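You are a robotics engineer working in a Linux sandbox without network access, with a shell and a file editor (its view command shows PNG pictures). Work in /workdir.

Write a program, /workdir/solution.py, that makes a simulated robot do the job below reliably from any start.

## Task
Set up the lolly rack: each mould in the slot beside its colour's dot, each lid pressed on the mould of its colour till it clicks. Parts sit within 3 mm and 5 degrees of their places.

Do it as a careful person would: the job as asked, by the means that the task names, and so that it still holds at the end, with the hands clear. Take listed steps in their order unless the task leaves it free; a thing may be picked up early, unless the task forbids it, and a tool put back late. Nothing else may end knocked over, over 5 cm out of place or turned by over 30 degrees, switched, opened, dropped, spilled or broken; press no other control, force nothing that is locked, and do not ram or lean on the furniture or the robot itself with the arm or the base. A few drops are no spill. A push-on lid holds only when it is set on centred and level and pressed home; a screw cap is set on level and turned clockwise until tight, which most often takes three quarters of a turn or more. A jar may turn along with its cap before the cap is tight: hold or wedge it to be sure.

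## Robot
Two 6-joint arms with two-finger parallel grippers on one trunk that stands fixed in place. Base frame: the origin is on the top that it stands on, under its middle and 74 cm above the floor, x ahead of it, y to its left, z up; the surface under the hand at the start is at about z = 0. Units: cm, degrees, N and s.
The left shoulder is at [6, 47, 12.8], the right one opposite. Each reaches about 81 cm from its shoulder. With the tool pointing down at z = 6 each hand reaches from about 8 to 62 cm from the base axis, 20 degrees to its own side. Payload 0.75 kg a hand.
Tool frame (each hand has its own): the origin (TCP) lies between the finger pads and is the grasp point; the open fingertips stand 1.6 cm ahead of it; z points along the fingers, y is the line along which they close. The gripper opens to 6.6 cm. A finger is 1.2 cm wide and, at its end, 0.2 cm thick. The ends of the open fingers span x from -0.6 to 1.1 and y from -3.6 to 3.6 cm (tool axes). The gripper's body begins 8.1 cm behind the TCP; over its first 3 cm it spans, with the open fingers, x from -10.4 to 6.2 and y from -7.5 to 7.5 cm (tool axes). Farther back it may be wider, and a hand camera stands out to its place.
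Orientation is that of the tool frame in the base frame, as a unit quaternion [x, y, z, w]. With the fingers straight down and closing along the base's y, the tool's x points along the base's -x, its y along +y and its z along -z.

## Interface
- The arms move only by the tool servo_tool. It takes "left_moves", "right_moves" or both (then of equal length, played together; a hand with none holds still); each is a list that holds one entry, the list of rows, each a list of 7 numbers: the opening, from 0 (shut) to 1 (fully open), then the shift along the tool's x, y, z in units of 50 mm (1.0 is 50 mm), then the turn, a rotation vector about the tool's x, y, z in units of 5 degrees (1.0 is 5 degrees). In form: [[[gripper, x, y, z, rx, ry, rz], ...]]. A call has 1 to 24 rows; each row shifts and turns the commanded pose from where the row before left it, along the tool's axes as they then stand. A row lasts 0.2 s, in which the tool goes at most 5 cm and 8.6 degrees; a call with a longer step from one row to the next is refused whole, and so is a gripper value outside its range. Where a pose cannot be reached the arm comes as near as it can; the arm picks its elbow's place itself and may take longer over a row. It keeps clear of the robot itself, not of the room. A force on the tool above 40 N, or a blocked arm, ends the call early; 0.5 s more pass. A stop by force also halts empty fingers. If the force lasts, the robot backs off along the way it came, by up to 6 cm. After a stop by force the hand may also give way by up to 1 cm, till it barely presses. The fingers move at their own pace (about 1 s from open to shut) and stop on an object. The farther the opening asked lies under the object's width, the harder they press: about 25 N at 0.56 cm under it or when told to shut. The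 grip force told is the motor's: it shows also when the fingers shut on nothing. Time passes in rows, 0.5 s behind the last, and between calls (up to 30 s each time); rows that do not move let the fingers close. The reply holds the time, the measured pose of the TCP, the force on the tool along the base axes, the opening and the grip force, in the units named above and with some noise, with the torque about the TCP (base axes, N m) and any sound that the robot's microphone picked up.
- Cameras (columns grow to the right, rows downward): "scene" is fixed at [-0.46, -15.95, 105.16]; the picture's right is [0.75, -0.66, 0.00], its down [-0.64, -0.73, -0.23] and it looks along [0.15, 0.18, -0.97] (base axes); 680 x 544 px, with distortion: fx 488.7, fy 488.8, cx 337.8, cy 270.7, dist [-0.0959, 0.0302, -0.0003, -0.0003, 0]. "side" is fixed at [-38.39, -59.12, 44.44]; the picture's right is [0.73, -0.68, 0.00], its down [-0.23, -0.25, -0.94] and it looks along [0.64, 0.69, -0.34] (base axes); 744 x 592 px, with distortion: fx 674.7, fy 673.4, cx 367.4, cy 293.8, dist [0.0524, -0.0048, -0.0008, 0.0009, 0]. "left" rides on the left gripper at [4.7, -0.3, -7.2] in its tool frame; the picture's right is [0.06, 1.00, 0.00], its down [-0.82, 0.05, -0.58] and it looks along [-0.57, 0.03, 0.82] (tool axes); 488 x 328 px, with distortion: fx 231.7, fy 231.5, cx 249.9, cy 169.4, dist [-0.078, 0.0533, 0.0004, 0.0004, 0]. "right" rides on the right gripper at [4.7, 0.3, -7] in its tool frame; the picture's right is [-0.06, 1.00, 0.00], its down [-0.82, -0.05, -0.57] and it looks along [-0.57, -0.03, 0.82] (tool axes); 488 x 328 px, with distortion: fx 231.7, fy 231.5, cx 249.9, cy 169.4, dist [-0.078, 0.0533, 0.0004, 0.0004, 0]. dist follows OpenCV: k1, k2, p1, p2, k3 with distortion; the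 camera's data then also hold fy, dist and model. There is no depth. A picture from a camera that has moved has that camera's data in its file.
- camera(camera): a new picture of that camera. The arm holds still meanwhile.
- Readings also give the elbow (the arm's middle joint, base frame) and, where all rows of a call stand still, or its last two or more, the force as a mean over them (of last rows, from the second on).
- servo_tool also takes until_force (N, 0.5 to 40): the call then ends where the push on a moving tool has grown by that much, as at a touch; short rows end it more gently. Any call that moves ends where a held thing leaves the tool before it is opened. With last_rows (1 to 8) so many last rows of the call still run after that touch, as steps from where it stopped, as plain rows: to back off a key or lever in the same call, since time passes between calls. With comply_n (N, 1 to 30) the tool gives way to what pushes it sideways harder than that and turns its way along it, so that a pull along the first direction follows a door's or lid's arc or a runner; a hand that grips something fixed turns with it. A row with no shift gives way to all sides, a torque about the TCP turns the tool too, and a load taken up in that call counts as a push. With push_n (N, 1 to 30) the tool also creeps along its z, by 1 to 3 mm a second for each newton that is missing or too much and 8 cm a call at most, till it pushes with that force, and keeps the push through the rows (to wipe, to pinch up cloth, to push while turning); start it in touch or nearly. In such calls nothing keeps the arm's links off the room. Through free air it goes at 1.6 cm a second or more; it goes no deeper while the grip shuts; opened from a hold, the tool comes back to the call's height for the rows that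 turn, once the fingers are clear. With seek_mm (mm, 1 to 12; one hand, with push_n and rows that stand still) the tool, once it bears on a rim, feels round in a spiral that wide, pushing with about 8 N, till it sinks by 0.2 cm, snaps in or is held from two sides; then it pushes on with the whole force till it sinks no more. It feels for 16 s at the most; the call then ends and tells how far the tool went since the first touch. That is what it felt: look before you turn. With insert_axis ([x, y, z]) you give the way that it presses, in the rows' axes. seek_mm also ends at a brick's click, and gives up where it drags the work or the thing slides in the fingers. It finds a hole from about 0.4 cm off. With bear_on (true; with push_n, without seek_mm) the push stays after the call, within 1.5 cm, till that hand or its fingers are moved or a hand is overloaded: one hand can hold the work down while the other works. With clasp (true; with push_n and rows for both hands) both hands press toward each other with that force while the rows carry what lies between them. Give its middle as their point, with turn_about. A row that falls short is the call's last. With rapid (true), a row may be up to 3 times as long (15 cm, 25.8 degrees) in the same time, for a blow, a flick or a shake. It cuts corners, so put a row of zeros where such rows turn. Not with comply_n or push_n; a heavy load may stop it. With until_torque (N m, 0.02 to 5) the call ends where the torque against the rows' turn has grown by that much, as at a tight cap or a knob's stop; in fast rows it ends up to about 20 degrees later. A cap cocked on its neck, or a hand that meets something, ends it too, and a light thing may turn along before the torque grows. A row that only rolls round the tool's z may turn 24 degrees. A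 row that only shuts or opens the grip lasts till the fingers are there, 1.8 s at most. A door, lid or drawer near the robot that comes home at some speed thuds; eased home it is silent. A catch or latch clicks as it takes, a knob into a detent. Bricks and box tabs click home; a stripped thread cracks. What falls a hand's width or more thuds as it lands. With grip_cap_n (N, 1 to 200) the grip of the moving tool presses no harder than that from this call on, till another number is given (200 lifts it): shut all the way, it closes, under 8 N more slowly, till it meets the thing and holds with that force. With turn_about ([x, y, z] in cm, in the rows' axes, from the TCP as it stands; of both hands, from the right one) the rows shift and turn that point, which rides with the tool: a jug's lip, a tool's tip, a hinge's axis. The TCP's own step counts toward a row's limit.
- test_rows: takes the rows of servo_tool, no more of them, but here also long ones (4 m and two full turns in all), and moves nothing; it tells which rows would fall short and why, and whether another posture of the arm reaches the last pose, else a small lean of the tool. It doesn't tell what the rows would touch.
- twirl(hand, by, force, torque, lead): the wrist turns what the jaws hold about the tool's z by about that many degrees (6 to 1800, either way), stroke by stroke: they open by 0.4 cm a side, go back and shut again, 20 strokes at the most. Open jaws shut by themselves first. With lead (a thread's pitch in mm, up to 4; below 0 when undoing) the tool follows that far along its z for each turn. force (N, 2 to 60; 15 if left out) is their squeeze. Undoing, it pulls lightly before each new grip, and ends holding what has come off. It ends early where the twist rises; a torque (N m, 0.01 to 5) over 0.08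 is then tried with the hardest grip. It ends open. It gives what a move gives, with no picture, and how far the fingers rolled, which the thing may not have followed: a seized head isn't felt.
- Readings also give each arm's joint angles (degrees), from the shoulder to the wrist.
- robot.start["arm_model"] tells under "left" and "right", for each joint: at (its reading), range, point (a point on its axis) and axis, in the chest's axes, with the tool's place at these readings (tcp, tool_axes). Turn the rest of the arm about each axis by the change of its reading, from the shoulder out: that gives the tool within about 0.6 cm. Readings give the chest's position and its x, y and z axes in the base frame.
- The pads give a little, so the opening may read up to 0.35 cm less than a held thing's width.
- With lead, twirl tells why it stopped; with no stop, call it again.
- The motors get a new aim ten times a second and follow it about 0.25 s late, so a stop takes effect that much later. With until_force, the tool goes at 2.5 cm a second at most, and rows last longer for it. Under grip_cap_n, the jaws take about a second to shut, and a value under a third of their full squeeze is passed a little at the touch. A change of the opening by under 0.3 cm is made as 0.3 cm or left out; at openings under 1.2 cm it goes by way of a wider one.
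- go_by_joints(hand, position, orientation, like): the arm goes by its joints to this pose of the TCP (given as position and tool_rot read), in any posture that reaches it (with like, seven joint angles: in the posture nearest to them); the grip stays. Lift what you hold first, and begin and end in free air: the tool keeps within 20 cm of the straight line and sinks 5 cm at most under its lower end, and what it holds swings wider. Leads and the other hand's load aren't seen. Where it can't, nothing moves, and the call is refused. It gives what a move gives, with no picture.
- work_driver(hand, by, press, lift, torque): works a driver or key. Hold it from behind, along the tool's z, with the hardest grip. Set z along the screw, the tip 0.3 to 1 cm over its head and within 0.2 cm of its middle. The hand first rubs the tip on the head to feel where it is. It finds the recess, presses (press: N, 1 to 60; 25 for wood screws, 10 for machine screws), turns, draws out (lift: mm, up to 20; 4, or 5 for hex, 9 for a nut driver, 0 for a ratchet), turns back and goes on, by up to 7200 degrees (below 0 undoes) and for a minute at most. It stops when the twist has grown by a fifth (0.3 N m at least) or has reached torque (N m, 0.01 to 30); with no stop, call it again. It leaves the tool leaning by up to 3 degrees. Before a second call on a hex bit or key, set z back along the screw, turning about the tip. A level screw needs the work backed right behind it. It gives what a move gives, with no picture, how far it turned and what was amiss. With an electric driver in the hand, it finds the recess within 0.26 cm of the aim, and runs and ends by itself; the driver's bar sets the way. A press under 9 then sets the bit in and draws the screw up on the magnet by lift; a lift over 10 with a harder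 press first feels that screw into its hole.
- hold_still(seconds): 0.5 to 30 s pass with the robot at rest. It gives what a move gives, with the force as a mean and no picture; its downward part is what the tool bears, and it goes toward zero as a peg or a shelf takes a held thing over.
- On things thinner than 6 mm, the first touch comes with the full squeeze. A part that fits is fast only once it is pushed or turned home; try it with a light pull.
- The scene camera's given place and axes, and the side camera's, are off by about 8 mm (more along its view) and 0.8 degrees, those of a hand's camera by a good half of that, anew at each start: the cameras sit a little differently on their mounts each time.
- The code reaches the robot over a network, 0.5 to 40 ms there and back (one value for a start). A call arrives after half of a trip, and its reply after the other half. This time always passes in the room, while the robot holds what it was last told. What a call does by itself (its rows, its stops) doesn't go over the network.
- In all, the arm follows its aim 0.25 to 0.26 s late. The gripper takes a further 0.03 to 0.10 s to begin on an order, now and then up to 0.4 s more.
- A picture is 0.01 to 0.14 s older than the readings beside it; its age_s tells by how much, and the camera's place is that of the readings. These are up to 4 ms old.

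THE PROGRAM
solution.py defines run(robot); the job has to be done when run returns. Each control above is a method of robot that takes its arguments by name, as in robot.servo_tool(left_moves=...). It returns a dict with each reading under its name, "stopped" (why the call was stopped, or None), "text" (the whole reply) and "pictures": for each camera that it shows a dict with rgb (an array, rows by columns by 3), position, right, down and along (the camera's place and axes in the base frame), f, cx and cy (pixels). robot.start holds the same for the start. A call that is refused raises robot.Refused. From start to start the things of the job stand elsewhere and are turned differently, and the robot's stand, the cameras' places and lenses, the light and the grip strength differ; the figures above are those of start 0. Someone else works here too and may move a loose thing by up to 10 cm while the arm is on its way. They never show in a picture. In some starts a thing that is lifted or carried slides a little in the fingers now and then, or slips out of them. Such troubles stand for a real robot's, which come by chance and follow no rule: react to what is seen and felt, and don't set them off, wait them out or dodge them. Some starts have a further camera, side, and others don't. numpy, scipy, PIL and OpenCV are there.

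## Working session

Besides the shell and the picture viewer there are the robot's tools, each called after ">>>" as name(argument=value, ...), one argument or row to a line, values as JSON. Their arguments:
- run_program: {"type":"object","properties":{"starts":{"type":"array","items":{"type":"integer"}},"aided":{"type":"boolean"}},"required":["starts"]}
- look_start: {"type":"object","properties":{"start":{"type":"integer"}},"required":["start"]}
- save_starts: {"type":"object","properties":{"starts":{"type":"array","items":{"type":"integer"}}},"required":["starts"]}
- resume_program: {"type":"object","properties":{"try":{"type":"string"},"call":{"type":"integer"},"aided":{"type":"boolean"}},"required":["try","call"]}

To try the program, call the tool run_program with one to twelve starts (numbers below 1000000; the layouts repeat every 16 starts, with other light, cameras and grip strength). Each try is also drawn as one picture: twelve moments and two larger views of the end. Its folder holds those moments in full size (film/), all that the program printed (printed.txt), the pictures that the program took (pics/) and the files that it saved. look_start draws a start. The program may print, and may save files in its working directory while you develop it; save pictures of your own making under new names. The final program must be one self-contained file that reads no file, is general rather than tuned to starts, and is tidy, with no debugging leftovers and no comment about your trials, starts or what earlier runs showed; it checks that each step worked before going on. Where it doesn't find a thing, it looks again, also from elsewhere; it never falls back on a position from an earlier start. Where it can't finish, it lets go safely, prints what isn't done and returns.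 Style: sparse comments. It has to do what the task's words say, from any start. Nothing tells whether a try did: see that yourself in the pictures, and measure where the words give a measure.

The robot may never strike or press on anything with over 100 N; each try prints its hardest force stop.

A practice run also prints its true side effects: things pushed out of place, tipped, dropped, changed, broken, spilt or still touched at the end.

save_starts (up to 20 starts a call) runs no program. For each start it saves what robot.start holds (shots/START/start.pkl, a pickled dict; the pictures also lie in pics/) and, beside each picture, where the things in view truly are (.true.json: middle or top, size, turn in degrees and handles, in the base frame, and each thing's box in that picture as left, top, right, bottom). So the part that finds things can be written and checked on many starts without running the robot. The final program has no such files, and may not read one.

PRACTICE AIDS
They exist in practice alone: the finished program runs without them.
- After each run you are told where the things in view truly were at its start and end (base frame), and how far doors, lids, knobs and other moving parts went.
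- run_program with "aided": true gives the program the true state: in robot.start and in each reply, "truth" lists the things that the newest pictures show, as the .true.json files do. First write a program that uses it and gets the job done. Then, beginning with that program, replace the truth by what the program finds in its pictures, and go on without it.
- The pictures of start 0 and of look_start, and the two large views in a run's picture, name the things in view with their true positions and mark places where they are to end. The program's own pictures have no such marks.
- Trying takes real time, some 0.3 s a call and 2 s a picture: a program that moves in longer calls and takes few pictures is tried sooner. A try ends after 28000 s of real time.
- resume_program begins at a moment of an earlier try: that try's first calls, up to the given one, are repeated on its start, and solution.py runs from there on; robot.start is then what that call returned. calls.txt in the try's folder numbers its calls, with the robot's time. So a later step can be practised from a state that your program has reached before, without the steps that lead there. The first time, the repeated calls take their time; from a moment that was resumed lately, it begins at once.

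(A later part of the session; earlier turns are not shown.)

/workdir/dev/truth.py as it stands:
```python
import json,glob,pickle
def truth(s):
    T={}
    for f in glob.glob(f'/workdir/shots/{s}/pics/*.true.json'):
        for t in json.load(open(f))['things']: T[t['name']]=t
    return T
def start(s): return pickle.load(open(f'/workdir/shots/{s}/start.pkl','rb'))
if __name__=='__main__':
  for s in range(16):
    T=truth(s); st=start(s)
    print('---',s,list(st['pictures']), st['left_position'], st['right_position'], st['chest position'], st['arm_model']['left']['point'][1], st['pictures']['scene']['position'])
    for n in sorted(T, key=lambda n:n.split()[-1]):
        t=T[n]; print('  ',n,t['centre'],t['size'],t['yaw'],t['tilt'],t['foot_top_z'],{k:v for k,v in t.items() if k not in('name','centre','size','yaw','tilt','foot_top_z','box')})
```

```bash
cd /workdir; cat src/job.py; cat dev/harness.py dev/replay.py dev/dv.py
```

```text
from find import *

MOST_SETBACKS = 7


class Job:
    def __init__(self, robot):
        self.world = World(robot)
        self.planner, self.finder = Planner(self.world), Finder(self.world)
        self.arms = list(self.world.arms.values())

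    def go(self, arm, T, margin=3.0):
        goal = arm.kin.joints(T)
        if np.abs(goal - arm.q).max() < 2:
            return
        for share in (1, 1, 0.6, 0.3):
            if path := self.planner.route(arm, goal, share * margin):
                return arm.follow(path)
        raise Trouble("the %s arm has no free way" % arm.hand)

    def park(self, *arms):
        for arm in arms:
            x, y, _ = arm.kin.shoulder
            self.go(arm, pointing((x + 19, y + math.copysign(5, y), 32), 0), 5)

    def other(self, arm):
        return self.world.arms[OTHER[arm.hand]]

    def calibrate(self, arm):
        """Looks at the rack from unlike postures."""
        world, random = self.world, self.planner.random
        self.park(self.other(arm))
        axes = np.array([pointing(0 * X, *angles)[:3, :3] for angles in random.uniform((-150, -25, -35), (150, 40, 35), (500, 3))])
        visited, seen = [], 0
        for _ in range(10):
            poses, strain = self.planner.sights(arm, world.rack.T[:3, 3], random.uniform(23, 30), axes, 6 if seen else 9, 14)
            if not len(poses):
                continue
            postures = arm.kin.joints(poses)
            novelty = np.min([norm((postures - q) * (1, 1, 1, 1, 1, 0.5)) for q in visited], 0) if visited else 0
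            best = np.argmax(novelty / 40 - strain - between(poses[:, :3, 2], -Z) / (60 if seen else 15))
            visited.append(postures[best])
            self.go(arm, poses[best], 6)
            view = self.finder.look(arm.hand)
            if self.finder.see_rack(view) or (len(visited) - seen > 1 and self.finder.find_rack(view)):
                seen += 1
                world.dots = world.dots or self.finder.read_dots(view, world.rack.T)
            if seen == 6:
                break
        if seen < 3:
            raise Trouble("the %s hand's camera does not find the rack" % arm.hand)
        arm.calibrated = True

    def scan(self, found, start):
        """Looks over the table with the hands' cameras, outward from a place, till found says yes to a view."""
        spots = sorted(itertools.product((10, 28, 46), (-48, -29, -10, 10, 29, 48), (3,)), key=lambda spot: norm(spot - start))
        axes = np.array([pointing(0 * X, yaw, tilt)[:3, :3] for yaw in range(-150, 151, 30) for tilt in (0, 15, 30, 45)])
        for spot in map(np.array, spots):
            arm = self.world.arms["left" if spot[1] > 0 else "right"]
            self.park(self.other(arm))
            poses, strain = self.planner.sights(arm, spot, 33, axes, 6, 14)
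            if len(poses) and not arm.part:
                self.go(arm, poses[np.argmin(strain + between(poses[:, :3, 2], -Z) / 15)], 5)
                if found(self.finder.look(arm.hand)):
                    return True
        return False

    def inspect(self, arm, part, like):
        """Finds a loose part and its neighbours with the hand's camera."""
        arm.set_jaws(WIDEST)
        quality = 0
        for distance, yaw in ((21, 0), (27, 50), (21, -50)):
            T = self.planner.vantage(arm, part, distance, pose(turn(Z, yaw)) @ like, 3.5)
            if T is None:
                continue
            self.go(arm, T)
            view, before = self.finder.look(arm.hand), part.middle
            quality = self.finder.locate(view, part)
            self.finder.refresh_around(view, part)
            if quality > 0.75 and norm(part.middle - before) < 4:
                break
        if quality < SEEN:
            part.unseen += 1
            raise Trouble("it is not where it was")

    def take(self, arm, part, relative, grasp):
        """Closes in on a part under the camera's eye and shuts the fingers on it."""
        giver, within = part.arm, 2.0
        arm.set_jaws(grasp.opening)
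        self.go(arm, backed(part.T @ relative, 7), 2.0)
        for distance, tolerance in ((7, 0.7), (2.6, 0.15), (0, 0.25)):
            for attempt in range(4):
                if distance < 7 or attempt:
                    arm.straight(backed(part.T @ relative, distance))
                    arm.settle(backed(part.T @ relative, distance), 0.1, 3, arm.T[:3, 2])
                view = self.finder.look(arm.hand)
                prior = spread(within / 2, 4 if giver else (2, 2, 4))
                quality, T = self.finder.follow(view, part, prior, within)
                if quality < 0.45:
                    raise Trouble("it was lost from sight")
                part.T, within = T, 0.7
                if giver:
                    giver.grip = inv(giver.T) @ T
                far, turned = gap(arm.T, backed(T @ relative, distance))
                if far < tolerance * (1 + attempt / 2) and turned < 2.5 + attempt:
                    break
            else:
                raise Trouble("the hand does not line up with it")
            if distance == 7 and not giver:
                self.finder.refresh_around(view, part)
                way = np.array([backed(part.T @ relative, d) for d in (0, 1.5, 3.5)])
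                if clearance(placed(way, gripper(grasp.opening)), self.world.boxes([part])[1:]).min() < -0.2:
                    raise Trouble("something is in the fingers' way")
        grip = inv(arm.T) @ part.T @ relative @ inv(grasp.T)
        if not -0.5 < arm.set_jaws(0) - grasp.width < 0.3:
            arm.set_jaws(grasp.opening)
            raise Trouble("the fingers did not close on it as they should")
        arm.hold(part, grip)

    def check_grip(self, arm, view=None):
        if self.finder.see_held(view or self.finder.look(arm.hand), arm) < 0.4:
            raise Trouble("it cannot be made out in the fingers")

    def pick(self, part, arm, grasp, roll):
        self.park(self.other(arm))
        self.inspect(arm, part, part.T @ flat(0, 0, roll) @ grasp.T)
        steps = self.planner.plan(part, arm)
        if not steps:
            raise Trouble("the %s hand cannot get at it" % arm.hand)
        _, _, grasp, roll = steps[0]
        lift = self.planner.lift_needed(part)
        self.take(arm, part, flat(0, 0, roll) @ grasp.T, grasp)
        self.raise_hand(arm, lift)
        self.check_grip(arm)

    def raise_hand(self, arm, least, wanted=11.0):
        """Lifts the hand by the least height, and on till all that it carries is at the wanted one, if it can."""
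        lowest = min(corners(B)[:, 2].min() for B in placed(arm.T, self.world.hand_boxes(arm)))
        heights = [h for h in np.linspace(least, max(least, wanted - lowest), 4) if np.isfinite(arm.kin.strain(shifted(arm.T, h * Z)))]
        arm.straight(shifted(arm.T, max(heights, default=least) * Z), 1.3)

    def release(self, arm):
        arm.set_jaws(arm.grasp.opening)
        self.world.things()
        arm.let_go()

    def hand_over(self, part, taker, grasp, place):
        giver = part.arm
        self.park(taker)
        self.go(giver, place @ inv(giver.grip))
        self.check_grip(giver)
        self.take(taker, part, grasp.T, grasp)
        self.release(giver)
        giver.straight(backed(giver.T, 7), 1.5)
        self.check_grip(taker)
        self.park(giver)

    def set_down(self, part, taker, grasp, place):
        arm = part.arm
        self.park(self.other(arm))
        self.go(arm, shifted(place, 6 * Z) @ inv(arm.grip))
        self.check_grip(arm)
        T = place @ inv(arm.grip)
        arm.straight(shifted(T, 0.8 * Z))
        arm.settle(shifted(T, 0.8 * Z), 0.15, 2)
        arm.straight(shifted(T, -0.2 * Z), 0.3)
        self.release(arm)
        part.T = place
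        arm.straight(backed(arm.T, 3.5))
        self.raise_hand(arm, 2)

    def line_up(self, arm, part, seat, height):
        """Holds the part that high over its seat, as seen by the hand's camera."""
        for attempt in range(5):
            view = self.finder.look(arm.hand)
            if not self.finder.see_rack(view):
                raise Trouble("the rack is not where it was")
            self.check_grip(arm, view)
            wanted = shifted(seat(), height * Z)
            lower = part.shape.vertices[part.shape.vertices[:, 2] < 0.1]
            miss = apply(arm.T @ arm.grip, lower) - apply(wanted, lower)
            if norm(miss[:, :2]).max() < 0.12 + 0.03 * attempt and abs(miss[:, 2].mean()) < 0.3:
                return
            arm.straight(wanted @ inv(arm.grip))
            arm.settle(wanted @ inv(arm.grip), 0.05)
        raise Trouble("it does not line up with its seat")

    def lower(self, arm, seat, heights):
        """Goes down in steps and gives up as soon as the hand stays behind."""
        for height in heights:
            T = shifted(seat, height * Z) @ inv(arm.grip)
            arm.straight(T, 0.5)
            if arm.T[2, 3] - T[2, 3] > 0.5:
                raise Trouble("it catches on the way in")

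    def press(self, arm, seat):
        """Pushes the lid down ever harder till it clicks."""
        arm.heard, clicked = "", False
        for newtons in range(5, 50, 4):
            height = (arm.T @ arm.grip)[2, 3] - seat[2, 3]
            if clicked or (newtons > 10 and height > 0.7) or (newtons > 20 and norm(arm.force) > 34):
                break
            arm.lean(shifted(seat, min(height, 0.6) * Z) @ inv(arm.grip), arm.grip[:3, 3], newtons)
            clicked = "snap" in arm.heard or "click" in arm.heard
        arm.lean(arm.T, arm.grip[:3, 3], 0)
        if not clicked:
            raise Trouble("it did not click")

    def fit(self, part, arm, grasp, flipped):
        world = self.world

        def seat():
            return world.seat(part.colour) @ (HALF_TURN if flipped else np.eye(4))

        self.park(self.other(arm))
        self.go(arm, shifted(seat(), (HOVER[part.shape] + 0.5) * Z) @ inv(arm.grip), 2.0)
        if part.shape is MOULD:
            self.line_up(arm, part, seat, MOULD_HEIGHT - COLLAR + 0.7)
            fingers = placed(seat() @ inv(arm.grip), gripper(arm.width))
            last = max(0.2, world.rack.T[2, 3] + 0.15 - min(corners(B)[:, 2].min() for B in fingers))
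            self.lower(arm, seat(), (7.2, 6.5, 4.5, 2 + last / 2, last))
        else:
            self.line_up(arm, part, seat, STICK_END + 0.8)
            self.lower(arm, seat(), (5.4, 4.5, PLUG + 0.6))
            self.line_up(arm, part, seat, PLUG + 0.6)
            self.lower(arm, seat(), (0.5,))
            self.press(arm, seat())
        self.release(arm)
        part.home = True
        world.calibration.let_rack_drift(0.15)
        self.raise_hand(arm, 5.5)
        self.check_home(self.finder.look(arm.hand), part)

    def check_home(self, view, part):
        if self.finder.see_rack(view):
            self.world.things()
            quality, T = self.finder.follow(view, part, spread(0.4, 3), 0)
            if quality < 0.4 or part.shape.apart(T, part.T) > 1.0:
                part.home = False
                raise Trouble("it does not sit in its place")

    def recover(self):
        """After a setback: sees what the hands still hold and draws them back."""
        for arm in self.arms:
            if arm.part and (arm.part.arm is not arm or arm.width < arm.grasp.width - 0.6 or arm.width < 0.03):
                self.release(arm)
        self.world.calibration.let_rack_drift(0.3)
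        for arm in sorted(self.arms, key=lambda arm: arm.part is not None):
            try:
                around = self.world.boxes([arm.part], [self.other(arm)])
                if clearance(placed(arm.T, self.world.hand_boxes(arm)), around) < 3:
                    if arm.part:
                        self.raise_hand(arm, self.planner.lift_needed(arm.part))
                    else:
                        arm.straight(backed(arm.T, 5))
            except Trouble as trouble:
                print("While drawing back:", trouble)
            arm.sync()

    def prepare(self):
        world = self.world
        self.park(*sorted(self.arms, key=lambda arm: arm.part is not None))
        self.finder.survey()
        if world.rack.T is None and not self.scan(self.finder.find_rack, 28 * X):
            raise Trouble("the rack is nowhere to be seen")
        if not all(arm.calibrated for arm in self.arms):
            for arm in self.arms:
                if not arm.calibrated:
                    self.calibrate(arm)
            self.park(*self.arms)
            self.finder.survey()
        if not world.dots:
            raise Trouble("the rack's dots cannot be told apart")

    def bring_home(self, part):
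        """Tells whether there was a way to try."""
        self.prepare()
        if not part.arm and (part.T is None or part.unseen > 1):
            last = self.world.holder if part.T is None and part.shape is LID else part
            start, part.T, part.unseen = 28 * X if last.T is None else last.middle, None, 0
            if not self.scan(lambda view: self.finder.locate(view, part) > SEEN, start):
                part.setbacks += 2
                raise Trouble("it is nowhere to be seen")
        actions = {"pick": self.pick, "hand over": self.hand_over, "set down": self.set_down, "fit": self.fit}
        taker = None
        for _ in range(10):
            steps = self.planner.plan(part, taker)
            if not steps:
                return False
            kind, taker, grasp, detail = steps[0]
            actions[kind](part, taker, grasp, detail)
            if part.home:
                return True
        raise Trouble("the changes of grasp lead nowhere")

    def run(self):
        world = self.world
        for arm in self.arms:
            arm.sync()
        waiting = []
        while True:
            todo = [p for p in world.parts if not p.home and p.setbacks < MOST_SETBACKS and (p.shape is MOULD or world.twin(p).home)]
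            if not todo:
                break
            part = min(todo, key=lambda p: (not p.arm, p.shape is LID, waiting.count(p)))
            try:
                if self.bring_home(part):
                    print("The %s is in place." % part)
                    waiting = []
                else:
                    waiting.append(part)
                    part.setbacks += 1
            except Trouble as trouble:
                print("Setback with the %s: %s." % (part, trouble))
                part.setbacks += 1
                self.recover()
        self.park(*self.arms)


def run(robot):
    Job(robot).run()
"""Development wrapper: logs the steps and saves overlays."""
import sys,time,pickle,os,functools,traceback
sys.path[:0]=['/workdir/src','/workdir/dev']
import job,find,vision
from job import *
from dv import draw,true_pose
np.set_printoptions(suppress=True,linewidth=200,precision=2)
S={'calls':0,'job':None,'view':None,'marks':[],'n':0}
TR={}
def tru(p):
    c,t=TR.get(str(p),(-1,None))
    return 'true %s yaw %s tilt %s'%(t['centre'],t['yaw'],t['tilt']) if c==S['calls'] else ''
def P(*a): print('[%d %.0fs]'%(S['calls'],S['job'].world.link.reply.get('clock',0)),*a,flush=True)
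def deg(d): return np.r_[d[:3],np.degrees(d[3:])]
def flush():
    v=S['view']
    if v is not None and S['marks']:
        k=2 if v.name!='scene' else 1
        im=cv2.resize(np.clip(v.rgb*1.15,0,255).astype(np.uint8),None,fx=k,fy=k,interpolation=cv2.INTER_CUBIC)
        for uv,shown in S['marks']:
            for p,s in zip(uv,shown):
                if abs(p).max()<2000: cv2.circle(im,tuple(((p+.5)*k-.5).round().astype(int)),k-1,(255,0,255) if s else (0,255,255),-1)
        os.makedirs('ov',exist_ok=True); cv2.imwrite('ov/%03d_%s.jpg'%(v.call,v.name),im[...,::-1],[1,88])
    S['marks']=[]
def mark(v,shape,T):
    if v is not S['view']: return
    pts,uv,n=rack_lines(v,T) if shape is RACK else along_loop(v,apply(T,PAGE),5) if shape is LEAFLET else outline(v,shape.at(T),3)
    S['marks'].append((uv,v.shows(pts)))
def wrap(cls,name,after=None,before=None):
    f=getattr(cls,name)
    @functools.wraps(f)
    def g(self,*a,**k):
        c=before(self,*a,**k) if before else None
        r=f(self,*a,**k)
        if after: after(self,r,c,*a,**k)
        return r
    setattr(cls,name,g)
def gname(g): return '%s%s%d'%('H' if g.head else 'T','x' if g.across else 'y',g.pitch)
def after_call(s,r,c,name,**k):
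    for t in r.get('truth') or []: TR[t['name']]=(S['calls'],t)
    if r.get('stopped'): P('   STOPPED',r['stopped'])
    for l in r['text'].splitlines():
        if l.startswith('heard'): P('   ',l)
def before_call(s,name,**k): S['calls']+=1
wrap(Link,'call',after_call,before_call)
def state():
    W=S['job'].world
    return dict(x=W.calibration.x.copy(),P=W.calibration.P.copy(),dots=W.dots,reply={k:v for k,v in W.link.reply.items() if k!='truth'},
        things=[(None if t.T is None else t.T.copy(),t.home,t.arm and t.arm.hand) for t in (W.rack,W.holder,W.leaflet,*W.parts)],
        grips={h:a.grip for h,a in W.arms.items()})
def after_look(s,v,c,name):
    flush(); S['view']=v; v.call=S['calls']
    if name!='scene':
        W=s.world; d=deg(offset(W.arms[name].T@W.calibration.mount(name),v.T))
        if norm(d[:3])>0.04: P('   creep',d)
    os.makedirs('st',exist_ok=True); pickle.dump(state(),open('st/%03d.pkl'%v.call,'wb'))
wrap(Finder,'look',after_look)
LF={}
_init=Fit.__init__
def finit(self,*a,**k): _init(self,*a,**k); LF['f']=self
Fit.__init__=finit
def after_rack(s,r,c,v):
    f=LF['f']; mark(v,RACK,s.world.rack.T if r else f.T)
    P('   rack',v.name,r,'share %.2f n %d'%(f.share,f.matched),'moved',deg(offset(c,f.T)))
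wrap(Finder,'see_rack',after_rack,lambda s,v:s.world.calibration.expect(v)[0])
def after_fix(s,r,c,v,t,w): mark(v,t.shape,t.T); (v.name!='scene' or not r) and P('  ',t.shape.name,r,'share %.2f'%LF['f'].share,deg(offset(c,t.T)))
wrap(Finder,'see_fixture',after_fix,lambda s,v,t,w:t.T.copy())
def after_follow(s,r,c,v,p,*a,**k):
    if sys._getframe(2).f_code.co_name in('take','check_home','refresh_around'):
        mark(v,p.shape,r[1]); P('   see',p,'q %.2f'%r[0],deg(offset(c,r[1])),tru(p) if sys._getframe(2).f_code.co_name=='check_home' else '')
wrap(Finder,'follow',after_follow,lambda s,v,p,*a,**k:p.T.copy())
def after_loc(s,r,c,v,p):
    if p.T is not None: mark(v,p.shape,p.T)
    P('   locate',p,'q %.2f'%r,p.T is not None and (p.middle,round(between(p.T[:3,2],Z))),c is not None and p.T is not None and round(p.shape.apart(c,p.T),2),tru(p))
wrap(Finder,'locate',after_loc,lambda s,v,p:p.T)
def after_held(s,r,c,v,a):
    mark(v,a.part.shape,a.T@a.grip); P('   held',a.part,'q %.2f'%r,'w %.2f'%a.width,'change',deg(offset(c,a.grip)),'vs',gname(a.grasp),deg(offset(inv(a.grasp.T),a.grip)),tru(a.part))
wrap(Finder,'see_held',after_held,lambda s,v,a:a.grip.copy())
def after_survey(s,v,c):
    W=s.world; v.blockers=TABLE
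    for t in W.things():
        if t is not W.rack: mark(v,t.shape,t.T)
    P('survey',' '.join('%s%s:%s'%(p.colour[0],p.shape.name[0],'?' if p.T is None else '%.0f,%.0f/%d'%(*p.middle[:2],between(p.T[:3,2],Z))) for p in W.parts if not p.home),[t.shape.name for t in (W.rack,W.holder,W.leaflet) if t.T is None] or '')
wrap(Finder,'survey',after_survey)
def after_plan(s,r,c,p,t=None): P('plan',p,r and ' > '.join('%s %s %s%s'%(k,a.hand[0].upper(),gname(g),' roll%d'%d if k=='pick' and d else '') if k!='fit' else 'fit' for k,a,g,d in r))
wrap(Planner,'plan',after_plan)
wrap(Arm,'set_jaws',lambda s,r,c,o: o==0 and P('   shut %.2f'%r))
def after_lean(s,r,c,T,pt,n): P('   lean',n,'F',s.force,'off',deg(offset(T,s.T)),'h %.2f'%((s.T@s.grip)[2,3]-S['job'].world.seat(s.part.colour)[2,3]))
wrap(Arm,'lean',after_lean)
def after_straight(s,r,c,T,*a,**k):
    if sys._getframe(2).f_code.co_name in('lower','set_down'): P('   down z %.1f'%T[2,3],'F',s.force,'off',deg(offset(T,s.T)))
wrap(Arm,'straight',after_straight)
def run(robot):
    pickle.dump({k:v for k,v in robot.start.items()},open('start.pkl','wb'))
    t=time.time(); S['job']=J=Job(robot)
    try: J.run()
    finally:
        flush(); P('END real %.0fs cpu %.0fs'%(time.time()-t,time.process_time()),'setbacks',sum(p.setbacks for p in J.world.parts))
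from dv import *
from job import *
import glob,os
def load(run,call):
    d=glob.glob('/workdir/runs/%03d_*'%run)[0]
    st=pickle.load(open(d+'/start.pkl','rb')); J=Job(Fake(st)); W=J.world
    s=pickle.load(open(d+'/st/%03d.pkl'%call,'rb'))
    W.calibration.x,W.calibration.P,W.dots,W.link.reply=s['x'],s['P'],s['dots'],s['reply']
    for t,(T,home,hand) in zip((W.rack,W.holder,W.leaflet,*W.parts),s['things']):
        t.T,t.home=T,home
        if hand: W.arms[hand].hold(t,s['grips'][hand])
    k=sorted(int(x[:-4]) for x in os.listdir(d+'/st')).index(call)
    f=sorted((x for x in glob.glob(d+'/pics/*.png') if '/000_' not in x),key=lambda x:int(x.split('/')[-1].split('_')[0]))[k]; name=f.split('_')[-1][:-4]
    data=json.load(open(f[:-4]+'.json')); data['rgb']=cv2.imread(f)[...,::-1]
    data=data.get('camera',data) if isinstance(data.get('camera'),dict) else data
    v=View(name,data); v.T=W.calibration.camera(v)
    return J,W,v
import sys,pickle,json,time; sys.path[:0]=['/workdir/src','/workdir/dev']
from plan import *
from truth import truth,start
np.set_printoptions(suppress=True,linewidth=220,precision=2)
def true_pose(t):
    c=np.array(t['centre'],float); n=t['name']
    if n=='lolly rack': return flat(c[0],c[1],t['yaw'],8.2)
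    if n=='lid holder': return flat(c[0],c[1],t['yaw']+90,6.8)
    if n=='leaflet': return flat(c[0],c[1],t['yaw']+90)@pose(p=(-9.65,0,0))
    R=turn(Z,t['yaw'])@turn(X,t['tilt']); sh=MOULD if 'mould' in n else LID
    return pose(R,c-R@sh.middle)
def named(W):
    d={'lolly rack':W.rack,'lid holder':W.holder,'leaflet':W.leaflet}; d.update({str(p):p for p in W.parts}); return d
def layout(s):
    T={}
    for k in [s%16+16*i for i in range(8)]:
        for n,t in truth(k).items(): T.setdefault(n,t)
    return T
class Fake:
    def __init__(s,st): s.start=st
def true_world(s):
    W=World(Fake(start(s)))
    for n,t in layout(s).items():
        if n in named(W): named(W)[n].T=true_pose(t)
    W.dots=dict(blue=(1,1),green=(-1,1),red=(-1,-1),yellow=(1,-1)); return W
def draw(v,items,k=2):
    im=cv2.resize(np.clip(v.rgb*1.3,0,255).astype(np.uint8),None,fx=k,fy=k,interpolation=cv2.INTER_CUBIC)
    for parts in items:
        pts,uv,n=parts if isinstance(parts,tuple) else outline(v,parts,3)
        for p,s in zip(uv,v.shows(pts)):
            if abs(p).max()<2000: cv2.circle(im,tuple(((p+.5)*k-.5).round().astype(int)),0 if k<2 else 1,(255,0,255) if s else (0,255,255),-1)
    return im
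def sheet(ims,cols,f='dev/a.png'):
    h=max(i.shape[0] for i in ims);w=max(i.shape[1] for i in ims); W=np.zeros((h*((len(ims)+cols-1)//cols),w*cols,3),np.uint8)
    for i,im in enumerate(ims): W[i//cols*h:i//cols*h+im.shape[0],i%cols*w:i%cols*w+im.shape[1]]=im
    cv2.imwrite(f,W[...,::-1])
def show(steps):
    if steps is None: return 'NONE'
    return ' > '.join('%s %s %s%s%d'%(k,a.hand[0].upper(),'H' if g.head else 'T','x' if g.across else 'y',g.pitch) if k!='fit' else 'fit' for k,a,g,d in steps)
```

```bash
cd /workdir; cat solution.py; ls runs; ls runs/013*; ls runs/012* | head -30; cat dev/mont.py dev/truth.py
```

```text
import sys; sys.path[:0]=['/workdir/src','/workdir/dev']
from job import *
import pickle
np.set_printoptions(suppress=True,linewidth=200,precision=2)
def run(robot):
    J=Job(robot); W=J.world; log=[]
    for a in J.arms: a.sync()
    J.park(*J.arms)
    rng=np.random.default_rng(0)
    for h,T in (('right',pointing((25.5,1,19),76)),('left',pointing((22,30,14),-20))):
        a=W.arms[h]; J.go(a,T)
        def rec(tag):
            qc=a.kin.joints(a.command); qr=a.kin.joints(tool_pose(a.reply,h)); log.append((h,tag,a.reply['clock'],qc,qr)); return qc,qr
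        qc,qr=rec('go'); print(h,'go',qc-qr,a.kin.load(qr))
        for i in range(8):
            a.play([a.command]); qc,q=rec('wait'); print('  t %.1f'%a.reply['clock'],qc-q)
        base=qc.copy()
        for amp in (0.2,0.4,0.8,1.4,0.0,-0.2,-0.4,-0.8,-1.4,0):
            for i in range(4):
                a.play([a.kin.forward(base+amp)]); qc,q=rec('step'); print('  amp',amp,'t %.1f'%a.reply['clock'],q-qr)
        for k in range(40):
            d=rng.normal(0,0.5,6)*(1,1.6,1.2,1,1,1)
            a.play([a.kin.forward(base+d)]*int(rng.integers(1,4))); rec('rand')
            if k%3==0: a.play([a.command]); rec('wait')
        J.park(a)
    pickle.dump(log,open('log.pkl','wb'))
002_start3
003_start11
004_start3
005_start3
007_start11
008_start3
009_start3
010_start3
011_start3
012_start3
013_start3
calls.txt
film
film.png
log.pkl
pics
printed.txt
solution.py
calls.txt
film
film.png
ov
pics
printed.txt
solution.py
st
start.pkl
import sys
from PIL import Image, ImageDraw
def mont(files,out,cols=3,k=1.0):
    ims=[Image.open(f).convert('RGB') for f in files]
    w=max(i.width for i in ims); h=max(i.height for i in ims)
    w=int(w*k);h=int(h*k)
    rows=(len(ims)+cols-1)//cols
    W=Image.new('RGB',(w*cols,h*rows))
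    for i,im in enumerate(ims):
        im=im.resize((int(im.width*k),int(im.height*k)),Image.LANCZOS)
        ImageDraw.Draw(im).text((3,3),files[i].split('/')[-1],fill=(255,0,255))
        W.paste(im,((i%cols)*w,(i//cols)*h))
    W.save(out)
if __name__=='__main__':
    mont(sys.argv[4:],sys.argv[1],int(sys.argv[2]),float(sys.argv[3]))
import json,glob,pickle
def truth(s):
    T={}
    for f in glob.glob(f'/workdir/shots/{s}/pics/*.true.json'):
        for t in json.load(open(f))['things']: T[t['name']]=t
    return T
def start(s): return pickle.load(open(f'/workdir/shots/{s}/start.pkl','rb'))
if __name__=='__main__':
  for s in range(16):
    T=truth(s); st=start(s)
    print('---',s,list(st['pictures']), st['left_position'], st['right_position'], st['chest position'], st['arm_model']['left']['point'][1], st['pictures']['scene']['position'])
    for n in sorted(T, key=lambda n:n.split()[-1]):
        t=T[n]; print('  ',n,t['centre'],t['size'],t['yaw'],t['tilt'],t['foot_top_z'],{k:v for k,v in t.items() if k not in('name','centre','size','yaw','tilt','foot_top_z','box')})
```

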